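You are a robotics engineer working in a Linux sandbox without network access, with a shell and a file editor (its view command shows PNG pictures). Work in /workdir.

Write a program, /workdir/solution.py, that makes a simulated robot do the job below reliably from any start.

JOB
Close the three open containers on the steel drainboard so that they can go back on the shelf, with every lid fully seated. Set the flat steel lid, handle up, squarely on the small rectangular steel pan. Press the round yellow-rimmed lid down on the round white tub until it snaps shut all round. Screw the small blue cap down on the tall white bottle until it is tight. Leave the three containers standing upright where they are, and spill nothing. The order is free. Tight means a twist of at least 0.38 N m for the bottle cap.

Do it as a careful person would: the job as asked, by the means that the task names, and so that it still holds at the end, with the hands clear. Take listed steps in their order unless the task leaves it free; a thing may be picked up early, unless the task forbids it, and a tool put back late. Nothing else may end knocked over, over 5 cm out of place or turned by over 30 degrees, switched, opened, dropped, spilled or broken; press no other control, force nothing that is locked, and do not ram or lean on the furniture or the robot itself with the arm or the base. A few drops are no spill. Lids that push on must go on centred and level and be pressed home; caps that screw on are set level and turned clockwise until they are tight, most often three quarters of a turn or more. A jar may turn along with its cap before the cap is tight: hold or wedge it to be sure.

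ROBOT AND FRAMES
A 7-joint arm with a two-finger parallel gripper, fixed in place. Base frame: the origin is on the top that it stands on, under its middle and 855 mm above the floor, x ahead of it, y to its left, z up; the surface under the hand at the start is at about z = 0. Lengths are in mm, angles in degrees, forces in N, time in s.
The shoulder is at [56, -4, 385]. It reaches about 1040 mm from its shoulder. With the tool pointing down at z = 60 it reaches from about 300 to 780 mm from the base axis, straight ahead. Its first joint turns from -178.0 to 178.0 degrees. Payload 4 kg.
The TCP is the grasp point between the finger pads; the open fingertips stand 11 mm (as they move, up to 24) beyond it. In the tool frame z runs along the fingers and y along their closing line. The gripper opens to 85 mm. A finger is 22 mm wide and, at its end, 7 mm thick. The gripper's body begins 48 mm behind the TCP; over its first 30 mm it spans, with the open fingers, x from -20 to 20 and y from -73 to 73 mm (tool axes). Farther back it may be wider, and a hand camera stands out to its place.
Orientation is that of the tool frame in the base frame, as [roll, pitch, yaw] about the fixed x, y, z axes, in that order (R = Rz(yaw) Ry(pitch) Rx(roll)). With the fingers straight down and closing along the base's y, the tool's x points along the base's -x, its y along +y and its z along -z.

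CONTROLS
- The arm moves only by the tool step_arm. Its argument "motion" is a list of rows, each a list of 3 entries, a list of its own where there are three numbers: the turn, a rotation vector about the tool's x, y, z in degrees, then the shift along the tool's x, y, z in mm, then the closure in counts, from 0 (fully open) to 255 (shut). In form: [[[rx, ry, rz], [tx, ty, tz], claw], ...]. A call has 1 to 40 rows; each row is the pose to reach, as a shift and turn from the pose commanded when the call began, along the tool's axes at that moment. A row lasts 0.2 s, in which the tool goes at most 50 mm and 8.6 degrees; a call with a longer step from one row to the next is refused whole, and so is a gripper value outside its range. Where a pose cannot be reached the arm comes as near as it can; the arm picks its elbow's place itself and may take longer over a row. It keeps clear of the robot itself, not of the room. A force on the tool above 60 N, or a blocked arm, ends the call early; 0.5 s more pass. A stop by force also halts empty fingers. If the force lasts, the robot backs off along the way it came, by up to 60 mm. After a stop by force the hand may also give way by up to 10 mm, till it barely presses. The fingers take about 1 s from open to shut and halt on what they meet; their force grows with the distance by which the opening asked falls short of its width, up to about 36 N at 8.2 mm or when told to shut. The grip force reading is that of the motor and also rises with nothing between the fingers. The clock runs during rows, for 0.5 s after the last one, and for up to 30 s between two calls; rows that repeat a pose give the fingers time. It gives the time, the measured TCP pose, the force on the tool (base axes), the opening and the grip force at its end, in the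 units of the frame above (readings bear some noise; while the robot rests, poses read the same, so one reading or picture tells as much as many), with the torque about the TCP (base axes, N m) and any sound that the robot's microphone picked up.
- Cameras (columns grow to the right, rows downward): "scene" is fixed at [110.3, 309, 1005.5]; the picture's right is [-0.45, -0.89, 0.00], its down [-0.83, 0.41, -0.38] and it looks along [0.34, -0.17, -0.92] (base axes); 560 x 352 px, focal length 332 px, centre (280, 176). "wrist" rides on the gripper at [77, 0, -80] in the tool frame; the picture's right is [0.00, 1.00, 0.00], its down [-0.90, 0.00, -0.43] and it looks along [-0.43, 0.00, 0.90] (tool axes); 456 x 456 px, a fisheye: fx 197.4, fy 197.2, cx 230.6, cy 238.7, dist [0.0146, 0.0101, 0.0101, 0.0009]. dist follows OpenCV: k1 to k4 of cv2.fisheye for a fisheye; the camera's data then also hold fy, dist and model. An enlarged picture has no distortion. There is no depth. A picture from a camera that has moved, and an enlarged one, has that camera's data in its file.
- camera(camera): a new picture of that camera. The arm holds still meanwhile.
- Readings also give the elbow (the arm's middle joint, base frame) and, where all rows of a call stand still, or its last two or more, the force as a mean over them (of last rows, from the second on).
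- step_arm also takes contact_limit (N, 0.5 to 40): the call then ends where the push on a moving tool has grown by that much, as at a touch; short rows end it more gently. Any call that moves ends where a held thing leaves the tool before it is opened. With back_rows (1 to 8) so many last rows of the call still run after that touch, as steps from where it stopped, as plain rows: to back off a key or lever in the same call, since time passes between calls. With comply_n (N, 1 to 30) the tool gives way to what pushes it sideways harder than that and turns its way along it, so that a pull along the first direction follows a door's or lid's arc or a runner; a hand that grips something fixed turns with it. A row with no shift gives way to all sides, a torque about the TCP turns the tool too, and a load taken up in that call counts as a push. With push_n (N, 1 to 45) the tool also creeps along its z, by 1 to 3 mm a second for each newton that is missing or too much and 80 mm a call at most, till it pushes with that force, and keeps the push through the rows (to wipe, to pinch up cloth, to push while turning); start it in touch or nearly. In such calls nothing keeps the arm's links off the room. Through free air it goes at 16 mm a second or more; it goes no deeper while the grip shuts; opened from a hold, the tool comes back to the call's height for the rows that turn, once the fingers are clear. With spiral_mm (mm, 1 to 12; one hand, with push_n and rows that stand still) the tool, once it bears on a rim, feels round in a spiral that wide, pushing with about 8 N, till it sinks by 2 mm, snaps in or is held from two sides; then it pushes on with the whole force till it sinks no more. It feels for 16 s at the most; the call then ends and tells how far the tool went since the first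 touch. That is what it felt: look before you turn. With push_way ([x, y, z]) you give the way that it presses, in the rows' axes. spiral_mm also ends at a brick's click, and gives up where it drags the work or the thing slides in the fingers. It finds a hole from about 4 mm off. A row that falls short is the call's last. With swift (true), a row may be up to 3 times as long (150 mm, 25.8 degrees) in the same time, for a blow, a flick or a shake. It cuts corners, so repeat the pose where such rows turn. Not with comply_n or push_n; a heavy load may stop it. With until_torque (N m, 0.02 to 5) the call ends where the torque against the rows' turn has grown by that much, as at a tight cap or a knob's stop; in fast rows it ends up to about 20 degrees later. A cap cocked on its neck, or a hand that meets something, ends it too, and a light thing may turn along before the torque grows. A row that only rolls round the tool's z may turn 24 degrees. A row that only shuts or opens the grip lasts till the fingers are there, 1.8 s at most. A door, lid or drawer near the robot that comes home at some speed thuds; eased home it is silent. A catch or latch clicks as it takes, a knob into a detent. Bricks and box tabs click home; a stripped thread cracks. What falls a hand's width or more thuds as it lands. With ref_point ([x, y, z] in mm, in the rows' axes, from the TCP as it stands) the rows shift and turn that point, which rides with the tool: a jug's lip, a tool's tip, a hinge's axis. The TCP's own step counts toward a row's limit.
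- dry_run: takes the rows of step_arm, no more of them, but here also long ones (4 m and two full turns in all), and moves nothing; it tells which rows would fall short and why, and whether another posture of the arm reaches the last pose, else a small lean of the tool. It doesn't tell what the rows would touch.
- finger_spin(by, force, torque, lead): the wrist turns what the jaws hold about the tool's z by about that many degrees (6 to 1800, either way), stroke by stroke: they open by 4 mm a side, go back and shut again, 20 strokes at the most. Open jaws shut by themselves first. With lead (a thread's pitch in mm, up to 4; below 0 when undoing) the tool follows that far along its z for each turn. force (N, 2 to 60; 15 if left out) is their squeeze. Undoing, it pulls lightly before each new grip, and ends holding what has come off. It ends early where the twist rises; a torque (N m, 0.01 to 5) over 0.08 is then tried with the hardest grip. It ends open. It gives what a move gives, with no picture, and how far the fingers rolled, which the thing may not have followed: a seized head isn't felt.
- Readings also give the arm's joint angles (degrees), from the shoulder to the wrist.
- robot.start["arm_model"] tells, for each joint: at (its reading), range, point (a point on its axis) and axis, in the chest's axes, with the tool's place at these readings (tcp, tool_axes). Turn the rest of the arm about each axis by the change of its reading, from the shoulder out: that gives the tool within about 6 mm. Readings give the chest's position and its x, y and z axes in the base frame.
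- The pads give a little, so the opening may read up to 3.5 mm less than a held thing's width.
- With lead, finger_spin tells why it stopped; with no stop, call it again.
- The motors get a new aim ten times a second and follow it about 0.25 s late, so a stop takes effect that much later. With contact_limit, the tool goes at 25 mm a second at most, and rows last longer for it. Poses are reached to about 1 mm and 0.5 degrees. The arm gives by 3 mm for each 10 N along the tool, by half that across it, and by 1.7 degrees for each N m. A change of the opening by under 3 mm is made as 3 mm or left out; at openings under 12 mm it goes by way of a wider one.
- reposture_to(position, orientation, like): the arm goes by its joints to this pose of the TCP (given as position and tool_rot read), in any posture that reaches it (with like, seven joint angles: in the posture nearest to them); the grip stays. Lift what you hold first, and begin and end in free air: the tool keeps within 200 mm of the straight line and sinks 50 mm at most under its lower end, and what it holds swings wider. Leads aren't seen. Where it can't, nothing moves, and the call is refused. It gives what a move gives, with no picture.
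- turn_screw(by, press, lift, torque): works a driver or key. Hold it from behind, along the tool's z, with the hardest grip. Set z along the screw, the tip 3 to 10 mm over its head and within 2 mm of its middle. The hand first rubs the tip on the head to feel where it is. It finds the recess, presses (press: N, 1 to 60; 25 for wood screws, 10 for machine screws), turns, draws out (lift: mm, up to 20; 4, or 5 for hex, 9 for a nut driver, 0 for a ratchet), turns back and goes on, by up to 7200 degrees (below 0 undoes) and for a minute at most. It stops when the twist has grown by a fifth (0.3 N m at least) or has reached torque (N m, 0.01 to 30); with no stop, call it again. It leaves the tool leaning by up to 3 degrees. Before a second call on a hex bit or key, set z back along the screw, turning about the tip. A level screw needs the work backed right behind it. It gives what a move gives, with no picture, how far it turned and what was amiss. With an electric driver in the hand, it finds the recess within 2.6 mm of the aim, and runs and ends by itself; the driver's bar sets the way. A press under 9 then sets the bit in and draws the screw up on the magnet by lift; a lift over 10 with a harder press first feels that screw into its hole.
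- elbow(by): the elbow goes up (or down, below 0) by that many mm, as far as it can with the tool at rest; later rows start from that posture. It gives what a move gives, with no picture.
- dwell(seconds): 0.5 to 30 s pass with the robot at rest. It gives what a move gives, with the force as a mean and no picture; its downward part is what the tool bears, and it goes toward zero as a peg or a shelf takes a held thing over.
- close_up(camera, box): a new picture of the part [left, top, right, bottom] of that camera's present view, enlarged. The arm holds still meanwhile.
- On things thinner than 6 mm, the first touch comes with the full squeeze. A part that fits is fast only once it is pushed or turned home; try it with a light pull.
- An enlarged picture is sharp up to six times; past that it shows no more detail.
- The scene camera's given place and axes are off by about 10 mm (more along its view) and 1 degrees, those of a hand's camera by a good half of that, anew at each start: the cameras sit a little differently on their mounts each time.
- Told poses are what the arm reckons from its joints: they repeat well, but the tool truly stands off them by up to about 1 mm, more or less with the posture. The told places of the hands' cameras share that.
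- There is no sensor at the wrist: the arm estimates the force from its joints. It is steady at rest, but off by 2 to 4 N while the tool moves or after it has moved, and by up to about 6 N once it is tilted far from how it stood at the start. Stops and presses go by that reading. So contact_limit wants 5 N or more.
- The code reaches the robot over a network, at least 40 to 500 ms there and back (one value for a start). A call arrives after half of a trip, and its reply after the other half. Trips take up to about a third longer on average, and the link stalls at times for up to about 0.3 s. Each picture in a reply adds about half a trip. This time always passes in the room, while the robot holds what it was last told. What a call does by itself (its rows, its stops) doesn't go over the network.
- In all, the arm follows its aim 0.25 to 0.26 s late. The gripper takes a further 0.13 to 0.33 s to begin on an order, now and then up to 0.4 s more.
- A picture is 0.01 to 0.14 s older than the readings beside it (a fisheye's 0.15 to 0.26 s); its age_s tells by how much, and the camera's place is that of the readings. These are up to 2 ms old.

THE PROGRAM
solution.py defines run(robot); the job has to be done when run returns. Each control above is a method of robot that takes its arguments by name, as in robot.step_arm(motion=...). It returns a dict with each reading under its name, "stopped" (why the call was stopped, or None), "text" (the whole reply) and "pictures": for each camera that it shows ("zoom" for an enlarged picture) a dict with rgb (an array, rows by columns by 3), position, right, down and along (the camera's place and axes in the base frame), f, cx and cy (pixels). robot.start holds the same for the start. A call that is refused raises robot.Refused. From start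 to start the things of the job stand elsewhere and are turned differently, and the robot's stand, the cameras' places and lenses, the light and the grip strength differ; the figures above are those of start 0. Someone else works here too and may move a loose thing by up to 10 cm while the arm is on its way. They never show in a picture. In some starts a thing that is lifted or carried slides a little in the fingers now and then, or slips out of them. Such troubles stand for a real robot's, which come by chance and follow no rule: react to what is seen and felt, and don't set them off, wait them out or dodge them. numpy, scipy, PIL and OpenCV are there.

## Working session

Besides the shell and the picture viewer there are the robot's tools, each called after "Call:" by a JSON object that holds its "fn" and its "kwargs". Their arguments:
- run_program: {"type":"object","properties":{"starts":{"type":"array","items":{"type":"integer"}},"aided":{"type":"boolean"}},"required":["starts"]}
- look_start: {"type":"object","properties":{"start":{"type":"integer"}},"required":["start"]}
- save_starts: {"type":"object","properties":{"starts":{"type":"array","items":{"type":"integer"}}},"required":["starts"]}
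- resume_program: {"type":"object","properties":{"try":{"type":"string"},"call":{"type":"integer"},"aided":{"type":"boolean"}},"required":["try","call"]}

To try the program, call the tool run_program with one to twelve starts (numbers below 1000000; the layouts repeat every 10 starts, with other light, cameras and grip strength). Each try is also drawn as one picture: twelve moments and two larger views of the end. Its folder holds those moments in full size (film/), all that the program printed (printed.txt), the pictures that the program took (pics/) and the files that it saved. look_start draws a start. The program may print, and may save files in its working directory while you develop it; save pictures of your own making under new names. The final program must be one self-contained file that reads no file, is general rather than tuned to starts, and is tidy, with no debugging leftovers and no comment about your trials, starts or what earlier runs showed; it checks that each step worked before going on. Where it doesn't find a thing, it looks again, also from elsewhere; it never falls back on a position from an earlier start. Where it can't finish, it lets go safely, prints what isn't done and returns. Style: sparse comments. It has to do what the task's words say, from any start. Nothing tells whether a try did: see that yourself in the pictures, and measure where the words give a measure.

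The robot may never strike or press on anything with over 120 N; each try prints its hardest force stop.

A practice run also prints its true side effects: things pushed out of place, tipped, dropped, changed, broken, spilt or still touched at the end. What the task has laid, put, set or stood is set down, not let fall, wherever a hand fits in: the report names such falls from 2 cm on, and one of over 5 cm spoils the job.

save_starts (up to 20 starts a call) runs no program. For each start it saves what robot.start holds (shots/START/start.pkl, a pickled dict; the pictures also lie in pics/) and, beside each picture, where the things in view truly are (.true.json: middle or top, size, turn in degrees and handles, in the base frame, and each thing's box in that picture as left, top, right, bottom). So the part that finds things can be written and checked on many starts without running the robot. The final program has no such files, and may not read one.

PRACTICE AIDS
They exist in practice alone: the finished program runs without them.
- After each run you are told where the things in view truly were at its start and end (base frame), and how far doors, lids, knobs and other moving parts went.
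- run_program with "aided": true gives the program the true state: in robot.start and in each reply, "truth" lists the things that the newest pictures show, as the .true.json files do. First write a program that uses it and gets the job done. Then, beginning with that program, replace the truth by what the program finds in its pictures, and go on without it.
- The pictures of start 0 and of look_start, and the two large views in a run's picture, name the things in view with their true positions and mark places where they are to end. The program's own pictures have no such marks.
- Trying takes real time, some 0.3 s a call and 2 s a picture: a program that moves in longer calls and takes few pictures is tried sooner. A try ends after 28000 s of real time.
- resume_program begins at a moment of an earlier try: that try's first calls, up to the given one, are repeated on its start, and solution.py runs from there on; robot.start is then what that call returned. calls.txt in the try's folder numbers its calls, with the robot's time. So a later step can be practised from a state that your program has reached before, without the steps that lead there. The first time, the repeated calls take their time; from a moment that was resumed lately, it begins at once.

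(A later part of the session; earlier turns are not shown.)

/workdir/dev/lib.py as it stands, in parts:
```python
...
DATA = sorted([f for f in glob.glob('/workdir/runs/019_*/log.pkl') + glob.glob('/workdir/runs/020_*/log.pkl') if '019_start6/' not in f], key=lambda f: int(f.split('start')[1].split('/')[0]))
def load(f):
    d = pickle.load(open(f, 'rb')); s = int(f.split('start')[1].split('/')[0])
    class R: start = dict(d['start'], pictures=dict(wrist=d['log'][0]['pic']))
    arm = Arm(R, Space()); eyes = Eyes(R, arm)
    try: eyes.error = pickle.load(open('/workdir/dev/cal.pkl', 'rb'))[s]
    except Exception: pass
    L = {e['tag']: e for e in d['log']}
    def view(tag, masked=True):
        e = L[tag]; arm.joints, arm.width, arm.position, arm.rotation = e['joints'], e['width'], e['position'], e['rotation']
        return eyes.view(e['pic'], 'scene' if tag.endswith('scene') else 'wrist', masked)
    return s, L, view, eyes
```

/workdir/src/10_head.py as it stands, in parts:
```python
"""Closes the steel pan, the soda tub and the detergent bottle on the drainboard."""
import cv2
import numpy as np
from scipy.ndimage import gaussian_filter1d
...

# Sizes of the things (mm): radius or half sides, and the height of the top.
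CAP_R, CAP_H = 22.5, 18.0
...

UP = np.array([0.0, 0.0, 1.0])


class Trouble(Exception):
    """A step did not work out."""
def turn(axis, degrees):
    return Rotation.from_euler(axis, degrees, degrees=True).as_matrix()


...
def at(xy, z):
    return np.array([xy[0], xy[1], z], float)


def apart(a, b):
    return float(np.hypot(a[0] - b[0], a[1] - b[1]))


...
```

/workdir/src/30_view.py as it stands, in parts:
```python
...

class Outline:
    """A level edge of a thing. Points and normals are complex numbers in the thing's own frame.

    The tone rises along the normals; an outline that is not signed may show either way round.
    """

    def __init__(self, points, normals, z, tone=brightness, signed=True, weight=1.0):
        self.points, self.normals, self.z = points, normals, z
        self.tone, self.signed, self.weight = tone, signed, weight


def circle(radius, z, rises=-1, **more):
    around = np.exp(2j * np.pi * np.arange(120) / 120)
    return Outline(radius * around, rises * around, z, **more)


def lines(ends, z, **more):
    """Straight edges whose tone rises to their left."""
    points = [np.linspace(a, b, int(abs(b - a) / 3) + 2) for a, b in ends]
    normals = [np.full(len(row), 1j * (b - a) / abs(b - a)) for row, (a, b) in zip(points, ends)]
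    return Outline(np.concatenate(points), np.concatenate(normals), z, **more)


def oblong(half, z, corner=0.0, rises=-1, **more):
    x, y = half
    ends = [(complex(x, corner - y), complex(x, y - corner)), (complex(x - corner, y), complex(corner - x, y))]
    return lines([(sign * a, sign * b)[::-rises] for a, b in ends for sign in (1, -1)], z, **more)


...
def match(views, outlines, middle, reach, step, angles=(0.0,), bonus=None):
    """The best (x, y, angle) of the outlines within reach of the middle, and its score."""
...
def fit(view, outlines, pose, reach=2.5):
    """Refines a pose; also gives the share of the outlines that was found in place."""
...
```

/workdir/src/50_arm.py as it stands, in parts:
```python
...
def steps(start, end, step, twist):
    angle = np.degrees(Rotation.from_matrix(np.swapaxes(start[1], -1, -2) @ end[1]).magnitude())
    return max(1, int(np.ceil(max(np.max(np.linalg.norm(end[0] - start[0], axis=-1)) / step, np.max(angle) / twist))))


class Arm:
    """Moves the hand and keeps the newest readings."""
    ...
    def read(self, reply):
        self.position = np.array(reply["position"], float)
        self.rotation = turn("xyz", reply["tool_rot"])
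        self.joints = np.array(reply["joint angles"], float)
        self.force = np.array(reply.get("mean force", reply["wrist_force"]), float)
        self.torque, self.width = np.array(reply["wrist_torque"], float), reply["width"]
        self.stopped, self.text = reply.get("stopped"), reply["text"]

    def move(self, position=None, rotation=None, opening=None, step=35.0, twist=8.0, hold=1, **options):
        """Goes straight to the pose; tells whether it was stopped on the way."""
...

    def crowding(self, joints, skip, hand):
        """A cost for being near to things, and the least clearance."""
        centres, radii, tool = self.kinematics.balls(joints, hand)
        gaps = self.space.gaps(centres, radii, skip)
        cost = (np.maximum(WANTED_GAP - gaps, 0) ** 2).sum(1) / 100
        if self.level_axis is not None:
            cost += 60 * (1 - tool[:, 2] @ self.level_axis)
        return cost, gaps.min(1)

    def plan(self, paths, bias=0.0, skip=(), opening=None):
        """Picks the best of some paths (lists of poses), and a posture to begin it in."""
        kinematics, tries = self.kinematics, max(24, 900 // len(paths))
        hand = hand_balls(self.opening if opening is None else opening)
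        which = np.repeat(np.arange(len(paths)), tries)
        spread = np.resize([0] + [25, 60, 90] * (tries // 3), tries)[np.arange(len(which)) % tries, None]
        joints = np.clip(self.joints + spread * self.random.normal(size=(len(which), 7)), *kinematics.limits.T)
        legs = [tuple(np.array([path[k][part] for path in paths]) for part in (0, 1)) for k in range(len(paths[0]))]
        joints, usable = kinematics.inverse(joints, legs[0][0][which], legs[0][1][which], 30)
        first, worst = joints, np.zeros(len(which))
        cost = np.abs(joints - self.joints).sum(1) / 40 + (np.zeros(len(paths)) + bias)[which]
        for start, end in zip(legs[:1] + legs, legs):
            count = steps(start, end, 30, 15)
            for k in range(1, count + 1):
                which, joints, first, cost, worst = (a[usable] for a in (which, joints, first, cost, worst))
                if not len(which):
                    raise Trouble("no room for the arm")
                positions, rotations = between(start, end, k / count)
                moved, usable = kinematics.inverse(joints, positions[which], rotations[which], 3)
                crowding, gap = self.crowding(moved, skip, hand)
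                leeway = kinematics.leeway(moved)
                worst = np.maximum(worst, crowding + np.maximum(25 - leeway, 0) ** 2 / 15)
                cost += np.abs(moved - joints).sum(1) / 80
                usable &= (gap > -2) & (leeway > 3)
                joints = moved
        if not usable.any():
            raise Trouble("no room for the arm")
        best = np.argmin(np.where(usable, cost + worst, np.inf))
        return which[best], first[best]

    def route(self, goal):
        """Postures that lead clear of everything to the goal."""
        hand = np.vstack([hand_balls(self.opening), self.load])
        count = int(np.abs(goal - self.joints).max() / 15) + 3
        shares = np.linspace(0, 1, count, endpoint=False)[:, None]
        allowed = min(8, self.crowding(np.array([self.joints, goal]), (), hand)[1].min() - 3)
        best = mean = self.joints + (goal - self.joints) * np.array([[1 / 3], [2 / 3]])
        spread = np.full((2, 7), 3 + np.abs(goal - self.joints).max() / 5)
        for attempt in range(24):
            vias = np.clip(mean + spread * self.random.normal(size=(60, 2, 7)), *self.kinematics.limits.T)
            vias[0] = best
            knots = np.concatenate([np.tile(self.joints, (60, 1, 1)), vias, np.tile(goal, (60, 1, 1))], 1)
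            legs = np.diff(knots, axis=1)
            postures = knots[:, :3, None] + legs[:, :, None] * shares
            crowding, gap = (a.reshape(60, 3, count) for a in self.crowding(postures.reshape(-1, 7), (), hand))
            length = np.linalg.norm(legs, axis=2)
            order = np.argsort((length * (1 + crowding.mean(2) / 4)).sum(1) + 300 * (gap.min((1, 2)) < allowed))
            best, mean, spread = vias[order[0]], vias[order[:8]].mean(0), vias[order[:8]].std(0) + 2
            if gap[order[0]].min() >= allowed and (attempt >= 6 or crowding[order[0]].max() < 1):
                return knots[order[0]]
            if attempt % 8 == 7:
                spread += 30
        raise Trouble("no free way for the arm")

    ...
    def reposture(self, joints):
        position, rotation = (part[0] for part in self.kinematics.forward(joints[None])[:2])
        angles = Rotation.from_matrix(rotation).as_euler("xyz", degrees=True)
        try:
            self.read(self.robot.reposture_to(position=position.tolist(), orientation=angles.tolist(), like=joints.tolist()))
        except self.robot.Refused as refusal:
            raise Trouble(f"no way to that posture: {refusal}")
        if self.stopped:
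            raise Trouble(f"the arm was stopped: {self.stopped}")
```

View /workdir/pics/edge.png

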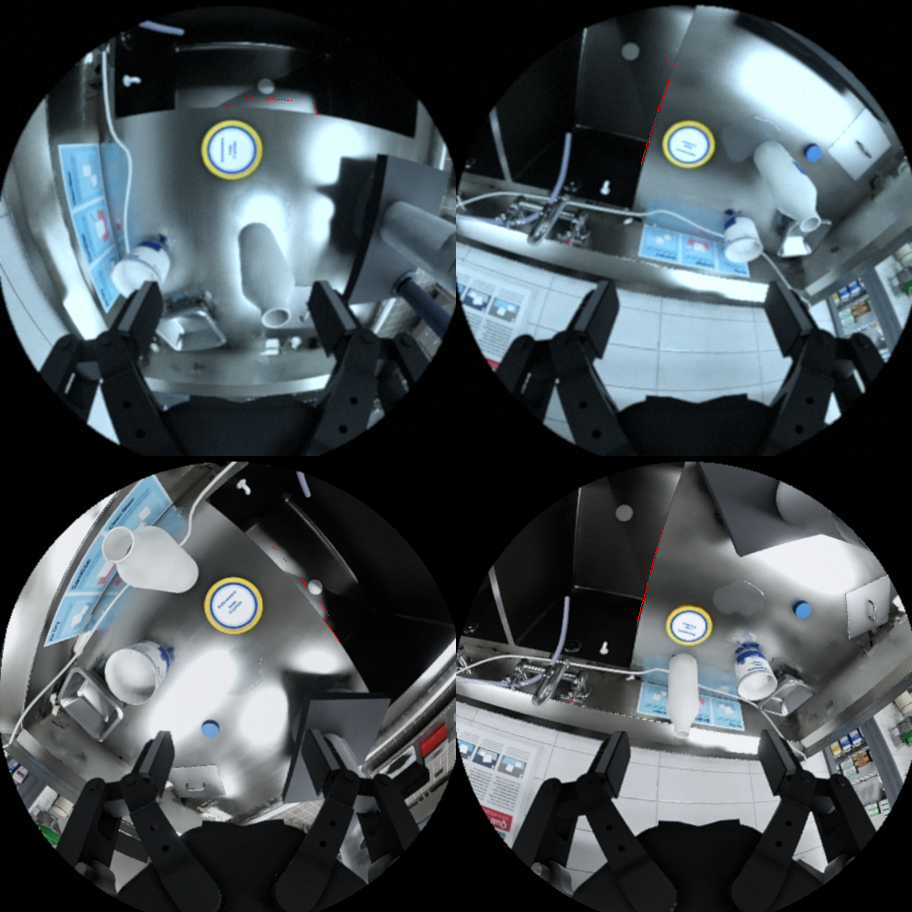

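```bash
cd /workdir && for r in 010 011 012 013 014; do echo == $r; grep -n "AZ *=\|AZ," runs/${r}_start0/solution.py | head -2; cut -c1-200 runs/${r}_start0/printed.txt | sed 's/J \[.*\] \[/[/' | head -26; done; echo; cut -c1-220 runs/005_start0/printed.txt | sed 's/J \[[^]]*\]//' | head -40
```

```text
== 010
111:    AZ, PITCH, FAR, LAT = 80, 8, 4, 0
112:    R = horiz(AZ, -1, PITCH); h = Rz(AZ)[:, 0]; s = Rz(AZ)[:, 1]
over t 58.9 p [374.5, 113.5, 145.4] [-97.9, 0.4, -10.1] F [-2.6, 0.4, 0.2] T [-0.2, 0.04, -0.67] w 9.2 g 35.4 ['mean force: [-2.04, 0.96, 0.03]']
   TRUTH [('lid', [387.0, 181.0, 134.0], -71.0, 10), ('soda crystals tub', [386.0, 177.0, 54.0], 112.0, 0)]
low t 62.0 p [374.9, 113.8, 126.4] [-97.8, 0.4, -10.1] F [-0.4, 2.0, 3.8] T [-0.26, 0.24, -0.53] w 9.2 g 36.6 ['mean force: [-0.48, 1.99, 3.7]']
   TRUTH [('lid', [387.0, 182.0, 115.0], -71.0, 10), ('soda crystals tub', [386.0, 177.0, 54.0], 112.0, 0)]
open t 64.2 p [374.7, 113.4, 126.0] [-97.8, -0.1, -10.0] F [-1.8, 0.7, 3.4] T [-0.08, 0.16, -0.65] w 18.7 g 0.0 ['mean force: [-1.55, 0.81, 3.92]']
   TRUTH [('lid', [387.0, 181.0, 115.0], -71.0, 11), ('soda crystals tub', [386.0, 177.0, 54.0], 112.0, 0)]
back t 66.3 p [372.9, 103.5, 125.5] [-97.9, -0.1, -10.1] F [-1.4, 2.0, 1.5] T [-0.13, 0.21, -0.49] w 18.0 g 0.0 []
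   TRUTH [('lid', [386.0, 180.0, 112.0], -72.0, 7), ('soda crystals tub', [386.0, 177.0, 54.0], 112.0, 0)]
back t 70.3 p [368.6, 78.4, 125.0] [-98.0, -0.1, -10.1] F [0.5, 2.9, 0.0] T [-0.12, 0.41, -0.41] w 18.0 g 0.0 ['mean force: [0.26, 2.74, 0.17]']
   TRUTH [('lid', [386.0, 178.0, 110.0], -72.0, 3), ('soda crystals tub', [386.0, 177.0, 54.0], 112.0, 0)]
   TRUTH [('lid', [386.0, 178.0, 110.0], -72.0, 3), ('soda crystals tub', [386.0, 177.0, 54.0], 112.0, 0)]
repo t 84.9 p [385.7, 177.3, 250.2] [180.0, 0.1, 114.8] F [1.7, 0.3, -0.7] T [0.01, 0.11, 0.04] w 18.0 g 0.1 []
   TRUTH [('lid', [386.0, 178.0, 110.0], -72.0, 3), ('soda crystals tub', [386.0, 177.0, 54.0], 112.0, 0)]
touch t 90.5 p [386.9, 177.0, 135.5] [180.0, 0.0, 114.8] F [0.8, 1.2, 1.1] T [-0.11, 0.06, -0.03] w 30.1 g 0.1 ['heard: snap', "stopped in row 10: the forc
   TRUTH [('lid', [386.0, 177.0, 107.0], -74.0, 0), ('soda crystals tub', [386.0, 177.0, 54.0], 112.0, 0)]
push 8 t 92.5 p [387.0, 177.0, 135.4] [180.0, 0.1, 114.8] F [-0.5, 0.7, 7.7] T [-0.16, 0.11, -0.03] w 30.4 g 0.6 ['mean force: [-0.48, 0.64, 7.36]']
   TRUTH [('lid', [386.0, 177.0, 107.0], -74.0, 0), ('soda crystals tub', [386.0, 177.0, 54.0], 112.0, 0)]
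push 15 t 94.4 p [387.0, 177.1, 135.2] [179.9, 0.1, 114.8] F [-0.1, 0.3, 14.2] T [-0.19, 0.14, -0.02] w 30.4 g 1.2 ['mean force: [-0.5, -0.28, 13.98]']
   TRUTH [('lid', [386.0, 177.0, 107.0], -74.0, 0), ('soda crystals tub', [386.0, 177.0, 54.0], 112.0, 0)]
push 22 t 96.4 p [387.2, 177.2, 135.3] [179.9, 0.1, 114.8] F [-3.0, -0.1, 22.3] T [-0.22, 0.14, -0.12] w 28.1 g 6.2 ['mean force: [-2.05, -0.58, 22.19]']
   TRUTH [('lid', [386.0, 177.0, 107.0], -74.0, 0), ('soda crystals tub', [386.0, 177.0, 54.0], 112.0, 0)]
push 30 t 98.3 p [387.2, 177.2, 135.2] [179.8, 0.1, 114.8] F [-2.5, -0.4, 28.7] T [-0.24, 0.2, -0.12] w 28.1 g 6.4 ['mean force: [-2.59, -0.4, 28.87]']
   TRUTH [('lid', [386.0, 177.0, 107.0], -74.0, 0), ('soda crystals tub', [386.0, 177.0, 54.0], 112.0, 0)]
push 38 t 100.3 p [387.2, 177.2, 135.1] [179.8, 0.1, 114.8] F [-4.2, -1.3, 37.9] T [-0.28, 0.26, -0.12] w 28.1 g 6.4 ['mean force: [-4.09, -1.29, 37.17]']
   TRUTH [('lid', [386.0, 177.0, 107.0], -74.0, 0), ('soda crystals tub', [386.0, 177.0, 54.0], 112.0, 0)]
push 45 t 102.2 p [387.4, 177.3, 134.9] [179.9, 0.1, 114.8] F [-5.2, -1.9, 44.8] T [-0.33, 0.37, -0.12] w 28.4 g 7.5 ['mean force: [-5.1, -1.92, 44.21]']
== 011
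111:    R = horiz(AZ, -1, PITCH); h = Rz(AZ)[:, 0]; s = Rz(AZ)[:, 1]
129:AZ, PITCH, FAR, LAT, RIM = 80, 8, 4, 4, 1
low t 61.5 p [370.8, 114.4, 127.4] [-97.8, 0.2, -10.2] F [-1.3, 3.4, 2.0] T [-0.41, 0.15, -0.62] w 9.2 g 35.5 ['mean force: [-1.36, 3.38, 1.93]']
   TRUTH [('lid', [383.0, 182.0, 116.0], -71.0, 10), ('soda crystals tub', [386.0, 177.0, 54.0], 112.0, 0)]
   TRUTH [('lid', [383.0, 182.0, 110.0], -71.0, 6), ('soda crystals tub', [386.0, 177.0, 54.0], 112.0, 0)]
repo t 82.4 p [386.1, 177.2, 249.9] [-179.8, 0.1, 115.0] F [0.9, 0.4, -1.0] T [0.09, 0.07, -0.01] w 16.0 g 0.1 []
touch t 87.8 p [386.5, 176.8, 140.6] [-179.8, 0.1, 115.0] F [0.5, 0.5, 3.2] T [0.0, 0.08, 0.06] w 20.0 g 0.0 ["stopped in row 16: the force on the tool cha
   TRUTH [('lid', [383.0, 182.0, 112.0], -71.0, 1), ('soda crystals tub', [386.0, 177.0, 54.0], 112.0, 0)]
8 [386.8, 177.3, 140.1] ['mean force: [0.09, -0.03, 7.28]']
   TRUTH [('lid', [384.0, 182.0, 111.0], -71.0, 1), ('soda crystals tub', [386.0, 177.0, 54.0], 112.0, 0)]
15 [386.9, 177.7, 139.5] ['mean force: [-0.7, 0.87, 13.7]']
   TRUTH [('lid', [384.0, 182.0, 110.0], -71.0, 5), ('soda crystals tub', [386.0, 177.0, 54.0], 112.0, 0)]
30 [387.3, 177.8, 138.8] ['mean force: [-2.94, -0.22, 28.58]']
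   TRUTH [('lid', [384.0, 182.0, 110.0], -71.0, 5), ('soda crystals tub', [386.0, 177.0, 54.0], 112.0, 0)]
   TRUTH [('lid', [384.0, 182.0, 110.0], -70.0, 5), ('soda crystals tub', [386.0, 177.0, 54.0], 112.0, 0)]
0 [428.9, 177.2, 139.7] ['mean force: [-2.87, -0.92, 22.48]']
   TRUTH [('lid', [385.0, 182.0, 111.0], -70.0, 1), ('soda crystals tub', [386.0, 177.0, 54.0], 112.0, 0)]
1 [387.3, 219.6, 135.7] ['mean force: [-1.77, -1.13, 21.13]']
   TRUTH [('lid', [385.0, 182.0, 110.0], -70.0, 5), ('soda crystals tub', [386.0, 177.0, 54.0], 112.0, 0)]
2 [344.9, 177.0, 137.6] ['mean force: [-3.17, -0.8, 21.68]']
   TRUTH [('lid', [384.0, 182.0, 110.0], -71.0, 5), ('soda crystals tub', [386.0, 177.0, 54.0], 112.0, 0)]
3 [387.1, 134.7, 140.0] ['mean force: [-2.32, -0.44, 22.73]']
   TRUTH [('lid', [385.0, 182.0, 112.0], -70.0, 0), ('soda crystals tub', [386.0, 177.0, 54.0], 112.0, 0)]
== 012
111:    R = horiz(AZ, -1, PITCH); h = Rz(AZ)[:, 0]; s = Rz(AZ)[:, 1]
129:AZ, PITCH, FAR, LAT, RIM = 80, 8, 0, -3, 0
low t 61.5 p [376.8, 108.9, 128.8] [-97.1, 0.3, -10.2] F [-1.1, 2.3, 4.0] T [0.1, 0.12, -0.57] w 9.2 g 35.5 ['mean force: [-1.11, 2.03, 4.16]']
   TRUTH [('lid', [389.0, 177.0, 119.0], -71.0, 8), ('soda crystals tub', [386.0, 177.0, 54.0], 112.0, 0)]
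   TRUTH [('lid', [386.0, 177.0, 107.0], -68.0, 0), ('soda crystals tub', [386.0, 177.0, 54.0], 112.0, 0)]
repo t 84.6 p [386.1, 176.3, 250.5] [179.9, -0.2, 115.0] F [0.6, 2.1, -0.3] T [-0.21, -0.24, -0.15] w 16.4 g 0.1 []
touch t 91.1 p [386.4, 177.6, 136.2] [179.9, -0.1, 115.0] F [0.0, 0.9, 1.8] T [-0.09, -0.01, -0.03] w 20.3 g 0.0 ["stopped in row 22: the force on the tool
   TRUTH [('lid', [386.0, 177.0, 107.0], -69.0, 0), ('soda crystals tub', [386.0, 177.0, 54.0], 112.0, 0)]
8 [386.6, 177.5, 135.9] ['mean force: [-0.89, 1.51, 7.43]']
   TRUTH [('lid', [386.0, 177.0, 107.0], -68.0, 0), ('soda crystals tub', [386.0, 177.0, 54.0], 112.0, 0)]
15 [386.7, 177.6, 135.7] ['mean force: [-0.77, -0.07, 13.93]']
   TRUTH [('lid', [386.0, 177.0, 107.0], -69.0, 0), ('soda crystals tub', [386.0, 177.0, 54.0], 112.0, 0)]
30 [386.6, 177.6, 134.4] ['mean force: [-3.28, -0.62, 27.71]', 'heard: snap']
   TRUTH [('lid', [386.0, 177.0, 106.0], -68.0, 0), ('soda crystals tub', [386.0, 177.0, 54.0], 112.0, 0)]
   TRUTH [('lid', [386.0, 177.0, 106.0], -68.0, 0), ('soda crystals tub', [386.0, 177.0, 54.0], 112.0, 0)]
== 013
repo t 7.2 p [305.0, 372.7, 250.6] [-179.9, 0.1, 99.1] F [-0.3, 0.9, 0.7] T [-0.25, -0.19, -0.37] w 85.1 g 0.1 []
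plate t 15.1 p [304.6, 418.7, 27.8] [-179.9, 0.1, -171.0] F [0.3, 1.3, 1.8] T [-0.18, -0.04, -0.02] w 0.0 g 25.8 ["stopped in row 15: the force on the to
handle t 21.9 p [305.4, 373.1, 39.4] [-179.9, 0.1, -171.0] F [2.3, 2.4, 0.9] T [-0.27, 0.25, -0.2] w 0.0 g 29.0 []
grip t 27.2 p [305.7, 372.8, 37.0] [180.0, 0.1, -171.0] F [1.9, 1.5, 1.0] T [-0.17, 0.11, -0.05] w 0.0 g 29.2 ['mean force: [1.83, 1.52, 1.05]']
   TRUTH [('steel pan lid', [382.0, 360.0, 18.0], -171.0, 0), ('sixth size steel pan', [574.0, 312.0, 33.0], -85.0, 0)]
up t 29.8 p [305.6, 372.3, 169.8] [180.0, 0.1, -171.0] F [0.0, 2.6, 0.6] T [-0.38, -0.1, -0.04] w 0.0 g 28.4 ['mean force: [-0.09, 2.17, 1.16]']
   TRUTH [('steel pan lid', [382.0, 360.0, 18.0], -171.0, 0), ('sixth size steel pan', [574.0, 312.0, 33.0], -85.0, 0)]
Traceback (most recent call last):
  File "solution.py", line 118, in run
    a.go(L + [0, 0, 170], step=25, hold=3); a.say('up'); T = tell(a, N); zoom(a, a.p + [0, 0, -30], 130)
                                                                         ~~~~^^^^^^^^^^^^^^^^^^^^^^^^^^^
  File "solution.py", line 55, in zoom
    return a.r.close_up(camera='wrist', box=[int(u[0]-h), int(u[1]-h), int(u[0]+h), int(u[1]+h)])
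           ~~~~~~~~~~~~^^^^^^^^^^^^^^^^^^^^^^^^^^^^^^^^^^^^^^^^^^^^^^^^^^^^^^^^^^^^^^^^^^^^^^^^^^
Refused: 465 is not a number from 0 to 456
== 014
repo t 6.4 p [305.2, 372.5, 250.4] [-179.9, -0.2, 99.2] F [-0.9, 1.2, 0.7] T [-0.27, -0.34, -0.29] w 85.1 g 0.1 []
   TRUTH [('steel pan lid', [305.0, 373.0, 18.0], -171.0, 0), ('sixth size steel pan', [574.0, 312.0, 33.0], -85.0, 0)]
plate t 14.5 p [306.1, 417.1, 27.8] [-179.9, 0.1, -171.3] F [0.5, 1.2, 1.0] T [0.02, -0.02, -0.19] w 0.0 g 29.0 ["stopped in row 14: the force on the too
handle t 20.8 p [304.3, 373.8, 57.1] [-179.9, 0.1, -171.3] F [0.6, 2.8, 3.2] T [-0.38, 0.01, -0.07] w 0.0 g 28.7 ["stopped in row 14: the force on the t
grip t 26.3 p [304.7, 372.9, 37.0] [-179.9, 0.1, -171.2] F [0.6, 1.2, 1.5] T [0.01, 0.09, -0.07] w 7.6 g 36.0 ['mean force: [-0.57, 0.68, 2.04]']
   TRUTH [('steel pan lid', [305.0, 373.0, 18.0], -171.0, 0), ('sixth size steel pan', [574.0, 312.0, 33.0], -85.0, 0)]
up t 28.9 p [304.3, 373.4, 170.2] [-179.9, 0.1, -171.3] F [1.4, 0.7, 0.1] T [-0.01, 0.22, -0.09] w 7.6 g 36.0 ['mean force: [0.99, 0.56, 0.47]']
   TRUTH [('steel pan lid', [305.0, 373.0, 151.0], -171.0, 0), ('sixth size steel pan', [574.0, 312.0, 33.0], -85.0, 0)]
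over t 33.1 p [573.7, 312.6, 169.9] [180.0, 0.2, 95.3] F [0.5, 1.9, -0.5] T [-0.06, 0.07, -0.08] w 7.6 g 35.3 ['mean force: [1.04, 1.71, -0.32]']
   TRUTH [('steel pan lid', [574.0, 312.0, 151.0], 95.0, 0), ('sixth size steel pan', [574.0, 312.0, 33.0], -85.0, 0)]
0 0 0 [574.7, 313.1, 101.6] 0.5 [-0.1, 1.0, 2.2] stopped in row 11: the force o
   TRUTH [('steel pan lid', [575.0, 313.0, 83.0], 95.0, 0), ('sixth size steel pan', [574.0, 312.0, 33.0], -85.0, 0)]
4 0 0 [574.0, 307.5, 101.7] -2.7 [0.4, 1.3, 1.2] stopped in row 10: the force o
   TRUTH [('steel pan lid', [574.0, 307.0, 83.0], 95.0, 0), ('sixth size steel pan', [574.0, 312.0, 33.0], -85.0, 0)]
0 4 0 [578.4, 312.6, 101.8] 0.1 [0.5, 0.4, 1.2] stopped in row 11: the force o
   TRUTH [('steel pan lid', [578.0, 312.0, 83.0], 95.0, 0), ('sixth size steel pan', [574.0, 312.0, 33.0], -85.0, 0)]
8 0 0 [574.2, 303.7, 105.2] 0.1 [-0.6, 1.4, 1.5] stopped in row 7: the force on
   TRUTH [('steel pan lid', [574.0, 303.0, 83.0], 95.0, 0), ('sixth size steel pan', [574.0, 312.0, 33.0], -85.0, 0)]
0 8 0 [582.5, 313.4, 105.1] 1.2 [-0.5, 0.1, 0.3] stopped in row 9: the force on
   TRUTH [('steel pan lid', [583.0, 313.0, 83.0], 95.0, 0), ('sixth size steel pan', [574.0, 312.0, 33.0], -85.0, 0)]
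12 0 0 [575.0, 299.8, 105.0] -0.1 [0.1, 0.8, -0.2] stopped in row 9: the force on
   TRUTH [('steel pan lid', [575.0, 299.0, 83.0], 95.0, 0), ('sixth size steel pan', [574.0, 312.0, 33.0], -85.0, 0)]
0 0 5 [573.7, 311.8, 105.2] -0.5 [1.7, 0.1, 1.6] stopped in row 8: the force on
   TRUTH [('steel pan lid', [574.0, 312.0, 83.0], 100.0, 0), ('sixth size steel pan', [574.0, 312.0, 33.0], -85.0, 0)]
0 0 10 [573.4, 311.5, 105.0] -1.9 [1.4, 1.3, 1.0] stopped in row 8: the force on
   TRUTH [('steel pan lid', [574.0, 311.0, 83.0], 105.0, 0), ('sixth size steel pan', [574.0, 312.0, 33.0], -85.0, 0)]

repo t 5.2 p [280.0, 230.0, 250.4] [-180.0, 0.1, 136.6] F [2.4, -0.1, 1.4] T [0.3, 0.31, -0.22] w 85.1 g 0.1  []
 t 6.9 p [279.2, 230.0, 79.8] [-179.9, 0.1, 136.1] F [0.4, 0.3, 0.4] T [0.1, 0.09, -0.22] w 65.2 g 0.0  []
 t 8.9 p [279.7, 230.3, 24.5] [-180.0, 0.1, 136.1] F [1.4, 1.7, 1.3] T [-0.15, 0.16, -0.12] w 65.2 g 0.0  []
grip t 10.7 p [279.6, 230.1, 24.5] [-179.9, 0.1, 136.1] F [1.5, 1.6, 1.4] T [-0.14, 0.18, -0.11] w 44.5 g 34.5  ['mean force: [1.44, 1.67, 1.36]']
lift t 12.9 p [279.7, 229.5, 299.7] [-179.9, 0.1, 136.1] F [1.5, 0.0, 0.7] T [0.06, 0.14, -0.31] w 44.5 g 34.2  []
   TRUTH [('bottle cap', [280.0, 229.0, 285.0], -93.0, 0), ('pot detergent bottle', [591.0, 80.0, 119.0], -173.0, 0)]
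over t 16.1 p [590.4, 77.7, 288.9] [180.0, 0.3, 153.0] F [1.2, 1.2, 0.8] T [-0.16, 0.15, -0.21] w 44.5 g 34.5  ['mean force: [1.13, 0.41, 1.33]']
   TRUTH [('bottle cap', [591.0, 77.0, 274.0], -76.0, 0), ('pot detergent bottle', [591.0, 80.0, 119.0], -173.0, 0)]
near t 17.8 p [589.9, 78.2, 269.2] [-180.0, -0.2, 153.0] F [0.1, 0.0, 1.8] T [-0.01, -0.23, -0.23] w 44.5 g 34.4  ['mean force: [0.42, 0.46, 1.27]']
touch t 21.0 p [590.0, 77.8, 250.2] [-179.9, -0.2, 153.1] F [-1.1, 0.3, 2.3] T [-0.08, -0.16, -0.13] w 44.5 g 34.5  ["stopped in row 13: the force on the tool changed by as much
   TRUTH [('bottle cap', [590.0, 77.0, 235.0], -76.0, 0), ('pot detergent bottle', [590.0, 77.0, 119.0], -171.0, 0)]
push t 23.4 p [590.9, 78.2, 250.2] [-179.9, -0.2, 153.0] F [-3.2, -0.8, 18.5] T [-0.03, 0.43, -0.1] w 44.5 g 34.4  ['mean force: [-3.2, 0.19, 13.2]']
turn 0 t 24.9 p [591.1, 78.3, 249.9] [180.0, -0.1, 123.2] F [-3.2, -0.5, 19.7] T [-0.26, 0.3, 0.01] w 44.5 g 34.0  []
   TRUTH [('bottle cap', [592.0, 78.0, 235.0], -106.0, 0), ('pot detergent bottle', [591.0, 78.0, 119.0], -171.0, 0)]
turn 1 t 26.6 p [591.1, 78.2, 249.3] [179.9, -0.1, 93.3] F [-3.4, 2.7, 21.1] T [-0.39, 0.54, 0.05] w 44.5 g 34.7  []
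turn 2 t 28.0 p [591.0, 78.2, 248.9] [179.8, -0.2, 63.3] F [-3.4, -0.3, 20.4] T [-0.07, 0.11, -0.01] w 44.5 g 34.4  []
   TRUTH [('bottle cap', [591.0, 78.0, 234.0], -166.0, 0), ('pot detergent bottle', [591.0, 78.0, 119.0], -172.0, 0)]
turn 3 t 29.6 p [590.9, 78.1, 248.9] [179.8, -0.3, 33.3] F [-4.7, 0.7, 19.5] T [-0.24, 0.14, -0.04] w 44.5 g 34.2  []
turn 4 t 31.0 p [591.9, 77.8, 248.5] [179.8, -0.2, 3.5] F [-3.9, 1.3, 20.4] T [-0.37, 0.15, -0.14] w 44.5 g 34.4  []
   TRUTH [('bottle cap', [592.0, 78.0, 234.0], 134.0, 0), ('pot detergent bottle', [591.0, 78.0, 119.0], -172.0, 0)]
turn 5 t 33.0 p [591.8, 77.9, 248.1] [179.9, -0.1, -26.6] F [-4.4, 0.5, 19.7] T [-0.2, 0.07, -0.01] w 44.5 g 33.7  []
turn 6 t 34.4 p [591.2, 78.1, 248.0] [180.0, -0.2, -56.6] F [-3.1, 1.1, 19.3] T [-0.09, 0.34, 0.0] w 44.5 g 33.7  []
   TRUTH [('bottle cap', [591.0, 78.0, 233.0], 74.0, 0), ('pot detergent bottle', [591.0, 78.0, 119.0], -173.0, 0)]
turn 7 t 35.9 p [590.9, 78.3, 247.6] [-180.0, -0.1, -86.5] F [-4.5, 0.5, 21.3] T [-0.08, 0.12, 0.05] w 44.5 g 34.0  []
turn 8 t 37.7 p [592.7, 77.7, 247.3] [-179.9, 0.2, -116.5] F [-3.1, 1.5, 21.3] T [-0.25, 0.02, 0.25] w 44.5 g 34.3  []
   TRUTH [('bottle cap', [593.0, 78.0, 232.0], 14.0, 0), ('pot detergent bottle', [593.0, 78.0, 119.0], 173.0, 0)]
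```

```bash
cd /workdir && cut -c1-260 runs/010_start0/printed.txt | sed 's/J \[[^]]*\]//' | tail -n +15 | grep -v "^push [0-9]"; sed -n '105,140p' runs/010_start0/solution.py; cat runs/012_start0/calls.txt | tail -22 | cut -c1-200
```

```text
   TRUTH [('lid', [386.0, 177.0, 107.0], -74.0, 0), ('soda crystals tub', [386.0, 177.0, 54.0], 112.0, 0)]
   TRUTH [('lid', [386.0, 177.0, 107.0], -74.0, 0), ('soda crystals tub', [386.0, 177.0, 54.0], 112.0, 0)]
   TRUTH [('lid', [386.0, 177.0, 107.0], -74.0, 0), ('soda crystals tub', [386.0, 177.0, 54.0], 112.0, 0)]
   TRUTH [('lid', [386.0, 177.0, 107.0], -74.0, 0), ('soda crystals tub', [386.0, 177.0, 54.0], 112.0, 0)]
   TRUTH [('lid', [386.0, 177.0, 107.0], -74.0, 0), ('soda crystals tub', [386.0, 177.0, 54.0], 112.0, 0)]
   TRUTH [('lid', [386.0, 177.0, 107.0], -74.0, 0), ('soda crystals tub', [386.0, 177.0, 54.0], 112.0, 0)]
   TRUTH [('lid', [386.0, 177.0, 107.0], -74.0, 0), ('soda crystals tub', [386.0, 177.0, 54.0], 112.0, 0)]
   TRUTH [('lid', [386.0, 177.0, 107.0], -74.0, 0), ('soda crystals tub', [386.0, 177.0, 54.0], 112.0, 0)]
        return q, np.linalg.norm(e)
START = b'\x80\x04\x95\x10\x04\x00\x00\x00\x00\x00\x00}\x94(\x8c\tarm_model\x94}\x94(\x8c\x02at\x94]\x94(G\xc0H \x00\x00\x00\x00\x00G@-\x8a=p\xa3\xd7\nG\xc0T\xd9\x99\x99\x99\x99\x9aG@X\xe9\x99\x99\x99\x99\x9aG@-\xe6fffffG@S\xbe\x14z\xe1G\xaeG@a\xc4(\xf5\xc2\x8f\\e\x8c\x05range\x94]\x94(]\x94(G\xc0e\xe0\x00\x00\x00\x00\x00G@e\xe0\x00\x00\x00\x00\x00e]\x94(G\xc0_\x80\x00\x00\x00\x00\x00G@_\x80\x00\x00\x00\x00\x00e]\x94(G\xc0e\xe0\x00\x00\x00\x00\x00G@e\xe0\x00\x00\x00\x00\x00e]\x94(G@\x00\x00\x00\x00\x00\x00\x00G@b \x00\x00\x00\x00\x00e]\x94(G\xc0e\xe0\x00\x00\x00\x00\x00G@e\xe0\x00\x00\x00\x00\x00e]\x94(G\xc0]@\x00\x00\x00\x00\x00G@]@\x00\x00\x00\x00\x00e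]\x94(G\xc0e\xe0\x00\x00\x00\x00\x00G@e\xe0\x00\x00\x00\x00\x00ee\x8c\x05point\x94]\x94(]\x94(G@N\x00\x00\x00\x00\x00\x00G\x00\x00\x00\x00\x00\x00\x00\x00G\xc0`\t\x99\x99\x99\x99\x9ae]\x94(G@L\x00\x00\x00\x00\x00\x00G\xc0\x0c\xcc\xcc\xcc\xcc\xcc\xcdG\x00\x00\x00\x00\x00\x00\x00\x00e]\x94(G@U\xb9\x99\x99\x99\x99\x9aG\xc0G\xe6fffffG@ip\x00\x00\x00\x00\x00e]\x94(G@]\xc6fffffG\xc0T\xb333333G@y\x88\x00\x00\x00\x00\x00e]\x94(G@qS33333G@G\xe6fffffG@w$\xcc\xcc\xcc\xcc\xcde]\x94(G@vs33333G@[\xec\xcc\xcc\xcc\xcc\xcdG@u\xe1\x99\x99\x99\x99\x9ae]\x94(G@vq\x99\x99\x99\x99\x9aG@[\xf9\x99\x99\x99\x99\x9aG@f\xd333333ee\x8c\x04axis\x94]\x94(]\x94(G\x00\x00\x00\x00\x00\x00\x00\x00G\x00\x00\x00\x00\x00\x00\x00\x00G?\xf0\x00\x00\x00\x00\x00\x00e]\x94(G?\xe7\xe0\r\x1bqu\x8eG?\xe5O\r\x84M\x01;G\x00\x00\x00\x00\x00\x00\x00\x00e]\x94(G\xbf\xc5\xbc\x01\xa3n.\xb2G?\xc8Xy=\xd9\x7fcG\xbf\xee\xf1\xa9\xfb\xe7l\x8be]\x94(G\xbf\xe1\xb8\xba\xc7\x10\xcb)G?\xe9a\xe4\xf7e\xfd\x8bG?\xd06\x114\x04\xeaKe]\x94(G\xbf\xe8\xcd\x9e\x83\xe4%\xafG\xbf\xe3E8\xef4\xd6\xa1G?\xc8r\xb0 \xc4\x9b\xa6e]\x94(G\xbf\xe3\xa1\xca\xc0\x83\x12oG?\xe9E8\xef4\xd6\xa1G?\x1a6\xe2\xeb\x1cC-e]\x94(G\xbf*6\xe2\xeb\x1cC-G\xbf*6\xe2\xeb\x1cC-G?\xf0\x00\x00\x00\x00\x00\x00ee\x8c\x06slides\x94]\x94(\x89\x89\x89\x89\x89\x89\x89e\x8c\x03tcp\x94]\x94(G@vq\x99\x99\x99\x99\x9aG@[\xf9\x99\x99\x99\x99\x9aG@DL\xcc\xcc\xcc\xcc\xcde\x8c\ttool_axes\x94]\x94(]\x94(G\xbf\xf0\x00\x00\x00\x00\x00\x00G?:6\xe2\xeb\x1cC-G\xbf*6\xe2\xeb\x1cC-e]\x94(G?:6\xe2\xeb\x1cC-G?\xf0\x00\x00\x00\x00\x00\x00G?*6\xe2\xeb\x1cC-e]\x94(G?*6\xe2\xeb\x1cC-G?*6\xe2\xeb\x1cC-G\xbf\xf0\x00\x00\x00\x00\x00\x00eeu\x8c\nchest axes\x94]\x94(]\x94(G?\xf0\x00\x00\x00\x00\x00\x00G\xbf*6\xe2\xeb\x1cC-G\x00\x00\x00\x00\x00\x00\x00\x00e]\x94(G?*6\xe2\xeb\x1cC-G?\xf0\x00\x00\x00\x00\x00\x00G\x00\x00\x00\x00\x00\x00\x00\x00e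]\x94(G\x00\x00\x00\x00\x00\x00\x00\x00G\x00\x00\x00\x00\x00\x00\x00\x00G?\xf0\x00\x00\x00\x00\x00\x00ee\x8c\x0echest position\x94]\x94(G?\xb9\x99\x99\x99\x99\x99\x9aG?\xc9\x99\x99\x99\x99\x99\x9aG@x\x0b33333eu.'
def run(robot):
    a = Arm(robot); a.claw = 255
    N = ['lid', 'soda crystals tub']
    T = truth(a); U = np.array(T[N[1]]['centre']); U[2] = 0
    AZ, PITCH, FAR, LAT = 80, 8, 4, 0
    R = horiz(AZ, -1, PITCH); h = Rz(AZ)[:, 0]; s = Rz(AZ)[:, 1]
    P = U - h * (69.5 * np.cos(np.radians(PITCH)) - FAR) + s * LAT
    a.go(P + [0, 0, 145], R, step=10, hold=2); a.say('over'); tell(a, N)
    a.go(P + [0, 0, 125], step=2, hold=2, contact_limit=6); a.say('low'); tell(a, N); zoom(a, a.p + R[:, 2] * 50, 75)
    a.go(claw=counts(18), hold=3); a.say('open'); tell(a, N); zoom(a, a.p + R[:, 2] * 50, 75)
    a.go(a.p - h * 10, step=2); a.say('back'); tell(a, N); zoom(a, a.p + R[:, 2] * 50, 75)
    a.go(a.p - h * 25, step=2, hold=2); a.say('back'); tell(a, N); zoom(a, a.p + R[:, 2] * 80, 75)
    a.go(a.p - h * 20 + [0, 0, 30], step=10); a.go(a.p + [0, 0, 100], hold=1); tell(a, N)
    K = Kin(pickle.loads(START))
    repo(a, K, U + [0, 0, 250], down(-65), [25, 20, 0, 100, 0, 60, 90])
    a.go(U + [0, 0, 170], claw=counts(30), hold=2); tell(a, N); zoom(a, U + [0, 0, 107], 75)
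    a.go(U + [0, 0, 150], hold=1); a.go(U + [0, 0, 120], step=2, contact_limit=5); a.say('touch'); tell(a, N)
    for f in (8, 15, 22, 30, 38, 45):
        a.go(hold=5, push_n=f); a.say(f'push {f}'); tell(a, N)
    a.go(a.p + [0, 0, 60], step=10, hold=2); a.sync(); tell(a, N); zoom(a, U + [0, 0, 107], 75)
38 58.7 s step_arm
39 61.5 s step_arm
40 61.6 s camera
41 63.2 s step_arm
42 67.8 s step_arm
43 67.9 s camera
44 68.0 s camera
45 68.2 s close_up
46 69.6 s step_arm
47 71.0 s step_arm
48 84.6 s reposture_to
49 86.0 s step_arm
50 91.1 s step_arm
51 91.2 s camera
52 93.0 s step_arm
53 93.1 s camera
54 94.9 s step_arm
55 95.0 s camera
56 96.9 s step_arm
57 96.9 s camera
58 98.1 s step_arm
59 98.4 s camera
```

```bash
cd /workdir
python - <<'E'
import re
p='/workdir/src/10_head.py'; s=open(p).read()
a=s.index('# Sizes of'); b=s.index('UP =')
s=s[:a]+s[b:]
s=s.replace('import cv2\n','from dataclasses import dataclass, replace\n\nimport cv2\n')
s=s.replace('UP = np.array([0.0, 0.0, 1.0])\n','UP = np.array([0.0, 0.0, 1.0])\nALL_ROUND = np.arange(0, 360, 15)\n')
open(p,'w').write(s)
p='/workdir/src/30_view.py'; s=open(p).read()
s=s.replace('''class Outline:
''','''@dataclass
class Outline:
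''').replace('''    def __init__(self, points, normals, z, tone=brightness, signed=True, weight=1.0):
        self.points, self.normals, self.z = points, normals, z
        self.tone, self.signed, self.weight = tone, signed, weight
''','''    points: np.ndarray
    normals: np.ndarray
    z: float
    tone: object = brightness
    signed: bool = True
    weight: float = 1.0
''')
open(p,'w').write(s)
E
cat > src/40_space.py <<'E'
# The fixed surroundings as boxes (low corner, high corner) in the room frame: its origin is the
# basin's back corner at the drainboard, x points to the back wall and y away from the basin.
SINK_LENGTH, SINK_WIDTH, SINK_DIVIDER = 698.0, 425.0, 30.0
BOARD_MIDDLE, BOARD_REACH = (-290, 360, 0), 480
FAR = 3000
FURNITURE = np.array([
    [(-FAR, 0, -FAR), (FAR, FAR, 0)],                                # drainboard
    [(-FAR, -FAR, -FAR), (FAR, -SINK_WIDTH, 0)],                     # divider and beyond
    [(-FAR, -FAR, -FAR), (-SINK_LENGTH, FAR, 30)],                   # front rim
    [(-FAR, -FAR, -FAR), (FAR, FAR, -200)],                          # floor of the basin
    [(-30, -FAR, -FAR), (FAR, FAR, 12)],                             # back ledge with the hose
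    [(42, -FAR, -FAR), (FAR, FAR, 175)],                             # back upstand
    [(70, -FAR, -FAR), (FAR, FAR, 215)],
    [(99, -FAR, -FAR), (FAR, FAR, FAR)],                             # wall
    [(-FAR, 726, -FAR), (FAR, FAR, 215)],                            # side upstand
    [(-208, -FAR, 720), (FAR, FAR, FAR)],                            # shelf
    [(-150, 600, 650), (FAR, 700, FAR)],                             # its bracket
    [(-30, 600, 580), (FAR, 700, FAR)],
    [(-165, -400, -FAR), (FAR, -100, 260)],                          # taps and spout
], float)
STAND = np.array([(-110, -190, -FAR), (120, 200, 100)], float)
STAND_POSTS = [(-55, 155, 45, FAR), (60, 0, 55, 330)]
WANTED_GAP, MAY_STRAY, TALLEST = 45.0, 100.0, 245.0


def box_gaps(points, boxes):
    outside = np.maximum(boxes[:, 0] - points[..., None, :], points[..., None, :] - boxes[:, 1])
    return np.linalg.norm(np.maximum(outside, 0), axis=-1) + np.minimum(outside.max(-1), 0)


def post_gaps(points, posts):
    """Distances to upright cylinders given as rows of x, y, radius and top."""
    posts = np.array(posts, float)
    aside = np.linalg.norm(points[..., None, :2] - posts[:, :2], axis=-1) - posts[:, 2]
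    above = points[..., None, 2] - posts[:, 3]
    return np.hypot(np.maximum(aside, 0), np.maximum(above, 0)) + np.minimum(np.maximum(aside, above), 0)


class Space:
    """Where the room and the loose things are; poses are (x, y, angle)."""

    def __init__(self, things):
        self.room, self.things, self.surveyed = None, list(things), False

    def to_room(self, points):
        return (points - at(self.room, 0)) @ turn("z", self.room[2])

    def to_base(self, points):
        return np.asarray(points) @ turn("z", self.room[2]).T + at(self.room, 0)

    def posts(self, skip=()):
        if not self.surveyed:
            return [(*self.to_base(BOARD_MIDDLE)[:2], BOARD_REACH, TALLEST)]
        return [(*thing.pose[:2], radius, top + thing.foot) for thing in self.things
                if thing not in skip for radius, top in thing.bulk]

    def gaps(self, centres, radii, skip):
        """Clearances of the arm's balls from everything, one row for each posture."""
        size, outer = radii[:, None], centres[:, 7:]
        parts = [box_gaps(self.to_room(centres), FURNITURE) - size,
                 post_gaps(centres, self.posts(skip) + STAND_POSTS[:1]) - size,
                 post_gaps(outer, STAND_POSTS[1:]) - size[7:],
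                 box_gaps(outer, STAND[None]) - size[7:],
                 np.linalg.norm(centres[:, 13:, None] - centres[:, None, :6], axis=-1) - size[13:] - radii[:6]]
        return np.hstack([part.reshape(len(centres), -1) for part in parts])

    def trespass(self, centres, radii, skip):
        """How deep the arm is in the room that a thing would take if it had been moved."""
        widened = np.add(self.posts(skip), (0, 0, MAY_STRAY, 10))
        return np.maximum(radii[:, None] - post_gaps(centres, widened), 0).max(1).sum(1)

    def vacant(self, places, thing):
        """Whether the thing could be at these places (complex numbers)."""
        x, y, _ = np.moveaxis(self.to_room(np.dstack([places.real, places.imag, 0 * places.real])), -1, 0)
        free = (-SINK_LENGTH < x) & (x < 20) & (0 < y) & (y < 700)
        for other in self.things:
            if other.pose is not None and other not in (thing, thing.on):
                free &= np.abs(places - complex(*other.pose[:2])) > 0.75 * (other.radius + thing.radius)
        return free


E
cat > src/45_things.py <<'E'
@dataclass(eq=False)
class Thing:
    """A loose thing, with its looks from afar (rough) and from straight above (fine).

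    Bulk (cylinders that hold it) and body (its white wall) are pairs of radius and height.
    """

    name: str
    radius: float
    top: float
    bulk: list
    rough: list
    fine: list
    least_score: float
    ranges: tuple
    body: tuple = ()
    square: bool = False
    seat: float = 0.0
    pose: np.ndarray = None
    on: "Thing" = None

    @property
    def foot(self):
        return self.on.seat if self.on else 0.0

    @property
    def summit(self):
        return at(self.pose, self.foot + self.top)

    @property
    def span(self):
        return max(np.abs(outline.points).max() for outline in self.fine)

    def raised(self, outlines):
        return [replace(outline, z=outline.z + self.foot) for outline in outlines]


def make_things():
    """The things in the order in which they are looked for: the plainest to see come first."""
    rings = [circle(58.2, 9.5, tone=yellowness), circle(48.2, 9.5, 1, tone=yellowness)]
    lid = Thing("yellow lid", 59, 9.5, [(59, 10)], rings, rings, 0.35, (220, 280, 360))
    cap = Thing("blue cap", 22.5, 18, [(23, 18)], [circle(22.5, 12, tone=blueness)],
                [circle(22.4, 18, tone=blueness)], 0.35, (190, 250, 350))
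    tub = Thing("tub", 55, 107, [(60, 112)], [circle(55, 107)], [circle(55.2, 107)], 0.25, (210, 270, 330),
                body=((55, 105), (54, 90), (53, 70), (51, 40), (49, 15)), seat=101.5)
    rim = oblong((88, 81), 65, 20, signed=False)
    pan = Thing("pan", 81, 65, [(112, 68)], [rim, oblong((76.5, 69.5), 65, 14, signed=False)],
                [rim, oblong((77.5, 70.5), 65, 16, 1)], 0.3, (260, 320, 380), square=True, seat=65)
    plate = Thing("steel lid", 80, 3.5, [(40, 36)],
                  [oblong((87, 80), 3.5), lines([(-30 + 5j, 30 + 5j), (30 - 5j, -30 - 5j)], 28, weight=0.5)],
                  [oblong((87, 80), 3.5, signed=False), lines([(-28 + 4j, 28 + 4j), (28 - 4j, -28 - 4j)], 31, weight=0.3)],
                  0.25, (260, 320, 380), square=True)
    bottle = Thing("bottle", 40, 238, [(42, 205), (24, 242)], [circle(17, 238), circle(40, 170)],
                   [circle(16, 214, 1), circle(40, 172)], 0.38, (140, 170, 210), seat=224.5,
                   body=((17, 222), (29, 195), (40, 170), (40, 140), (40, 110), (40, 80), (40, 50), (40, 20)))
    return lid, cap, tub, pan, plate, bottle


E
python - <<'E'
p='/workdir/src/50_arm.py'; s=open(p).read()
s=s.replace('''        cost = (np.maximum(WANTED_GAP - gaps, 0) ** 2).sum(1) / 100
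''','''        cost = (np.maximum(WANTED_GAP - gaps, 0) ** 2).sum(1) / 100 + self.space.trespass(centres, radii, skip) / 25
''')
s=s.replace('''        for start, end in zip(legs[:1] + legs, legs):
            count = steps(start, end, 30, 15)
''','''        for start, end in zip(legs[:1] + legs, legs):
            count = steps(start, end, 30, 15)
            shape = (np.vstack([hand, self.load]), ()) if start is end else (hand, skip)
''').replace("crowding, gap = self.crowding(moved, skip, hand)","crowding, gap = self.crowding(moved, *shape)")
s=s.replace("def crowding(self, joints, skip, hand):","def crowding(self, joints, hand, skip=()):")
s=s.replace("self.crowding(np.array([self.joints, goal]), (), hand)","self.crowding(np.array([self.joints, goal]), hand)")
s=s.replace("self.crowding(postures.reshape(-1, 7), (), hand)","self.crowding(postures.reshape(-1, 7), hand)")
s=s.replace('''        except self.robot.Refused as refusal:
            raise Trouble(f"no way to that posture: {refusal}")
        if self.stopped:''','''        except self.robot.Refused:
            self.move(position, rotation)
        if self.stopped:''')
open(p,'w').write(s)
p='/workdir/dev/lib.py'; s=open(p).read()
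s=s.replace("Arm(R, Space())","Arm(R, Space([]))")
open(p,'w').write(s)
E
cat > dev/c2.py <<'E'
exec(open('dev/lib.py').read())
for f in DATA:
    s, L, view, eyes = load(f); lid = make_things()[0]
    tr = L['cal4 zoom']['truth']['lid']; out = []
    for e in (np.zeros(6), eyes.error):
        eyes.error = e
        for k in (0, 1, 4):
            v = view(f'cal{k} zoom', False); p, sc = match([v], lid.fine, tr, 40, 2); q, sh = fit(v, lid.fine, p); out += [sc, sh, apart(q, tr)]
    print(s, np.array(out))
E
python dev/c2.py | head -12
```

```text
0 [0.61 0.56 1.4  0.6  0.42 1.97 0.61 0.61 1.05 0.62 1.   0.27 0.62 1.   0.22 0.62 1.   0.27]
1 [0.62 0.66 5.05 0.61 0.42 8.38 0.62 0.7  6.32 0.63 1.   0.48 0.62 1.   0.45 0.63 1.   0.51]
2 [ 0.61  0.56 11.15  0.6   0.42 11.34  0.61  0.56 10.    0.62  1.    0.44  0.62  1.    0.29  0.62  1.    0.36]
3 [0.6  0.43 6.74 0.58 0.4  3.96 0.6  0.46 8.33 0.62 1.   1.17 0.62 1.   0.44 0.62 1.   1.25]
4 [0.61 1.   2.04 0.61 0.66 2.03 0.61 1.   3.31 0.61 1.   0.87 0.61 1.   0.8  0.62 1.   0.84]
5 [0.62 1.   3.22 0.61 0.5  4.35 0.62 1.   4.12 0.62 1.   1.05 0.62 1.   0.83 0.62 1.   0.99]
7 [0.62 1.   7.08 0.62 1.   6.3  0.62 1.   6.85 0.62 1.   0.2  0.62 1.   0.13 0.62 1.   0.1 ]
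8 [0.59 0.42 4.34 0.46 0.36 1.2  0.6  0.4  4.   0.62 1.   0.92 0.62 1.   0.83 0.62 1.   0.79]
9 [0.61 0.44 5.46 0.59 0.4  4.22 0.6  0.42 4.8  0.62 1.   0.29 0.62 1.   0.18 0.62 1.   0.3 ]
10 [0.62 1.   5.4  0.62 1.   4.99 0.62 1.   3.87 0.62 1.   0.77 0.62 1.   0.42 0.62 1.   0.77]
11 [0.61 0.47 3.33 0.53 0.37 0.69 0.61 0.47 2.17 0.62 1.   0.67 0.62 1.   0.66 0.62 1.   0.7 ]
12 [ 0.62  1.   10.86  0.62  1.    8.99  0.62  1.    9.65  0.62  1.    1.01  0.62  1.    0.44  0.62  1.    1.14]
```

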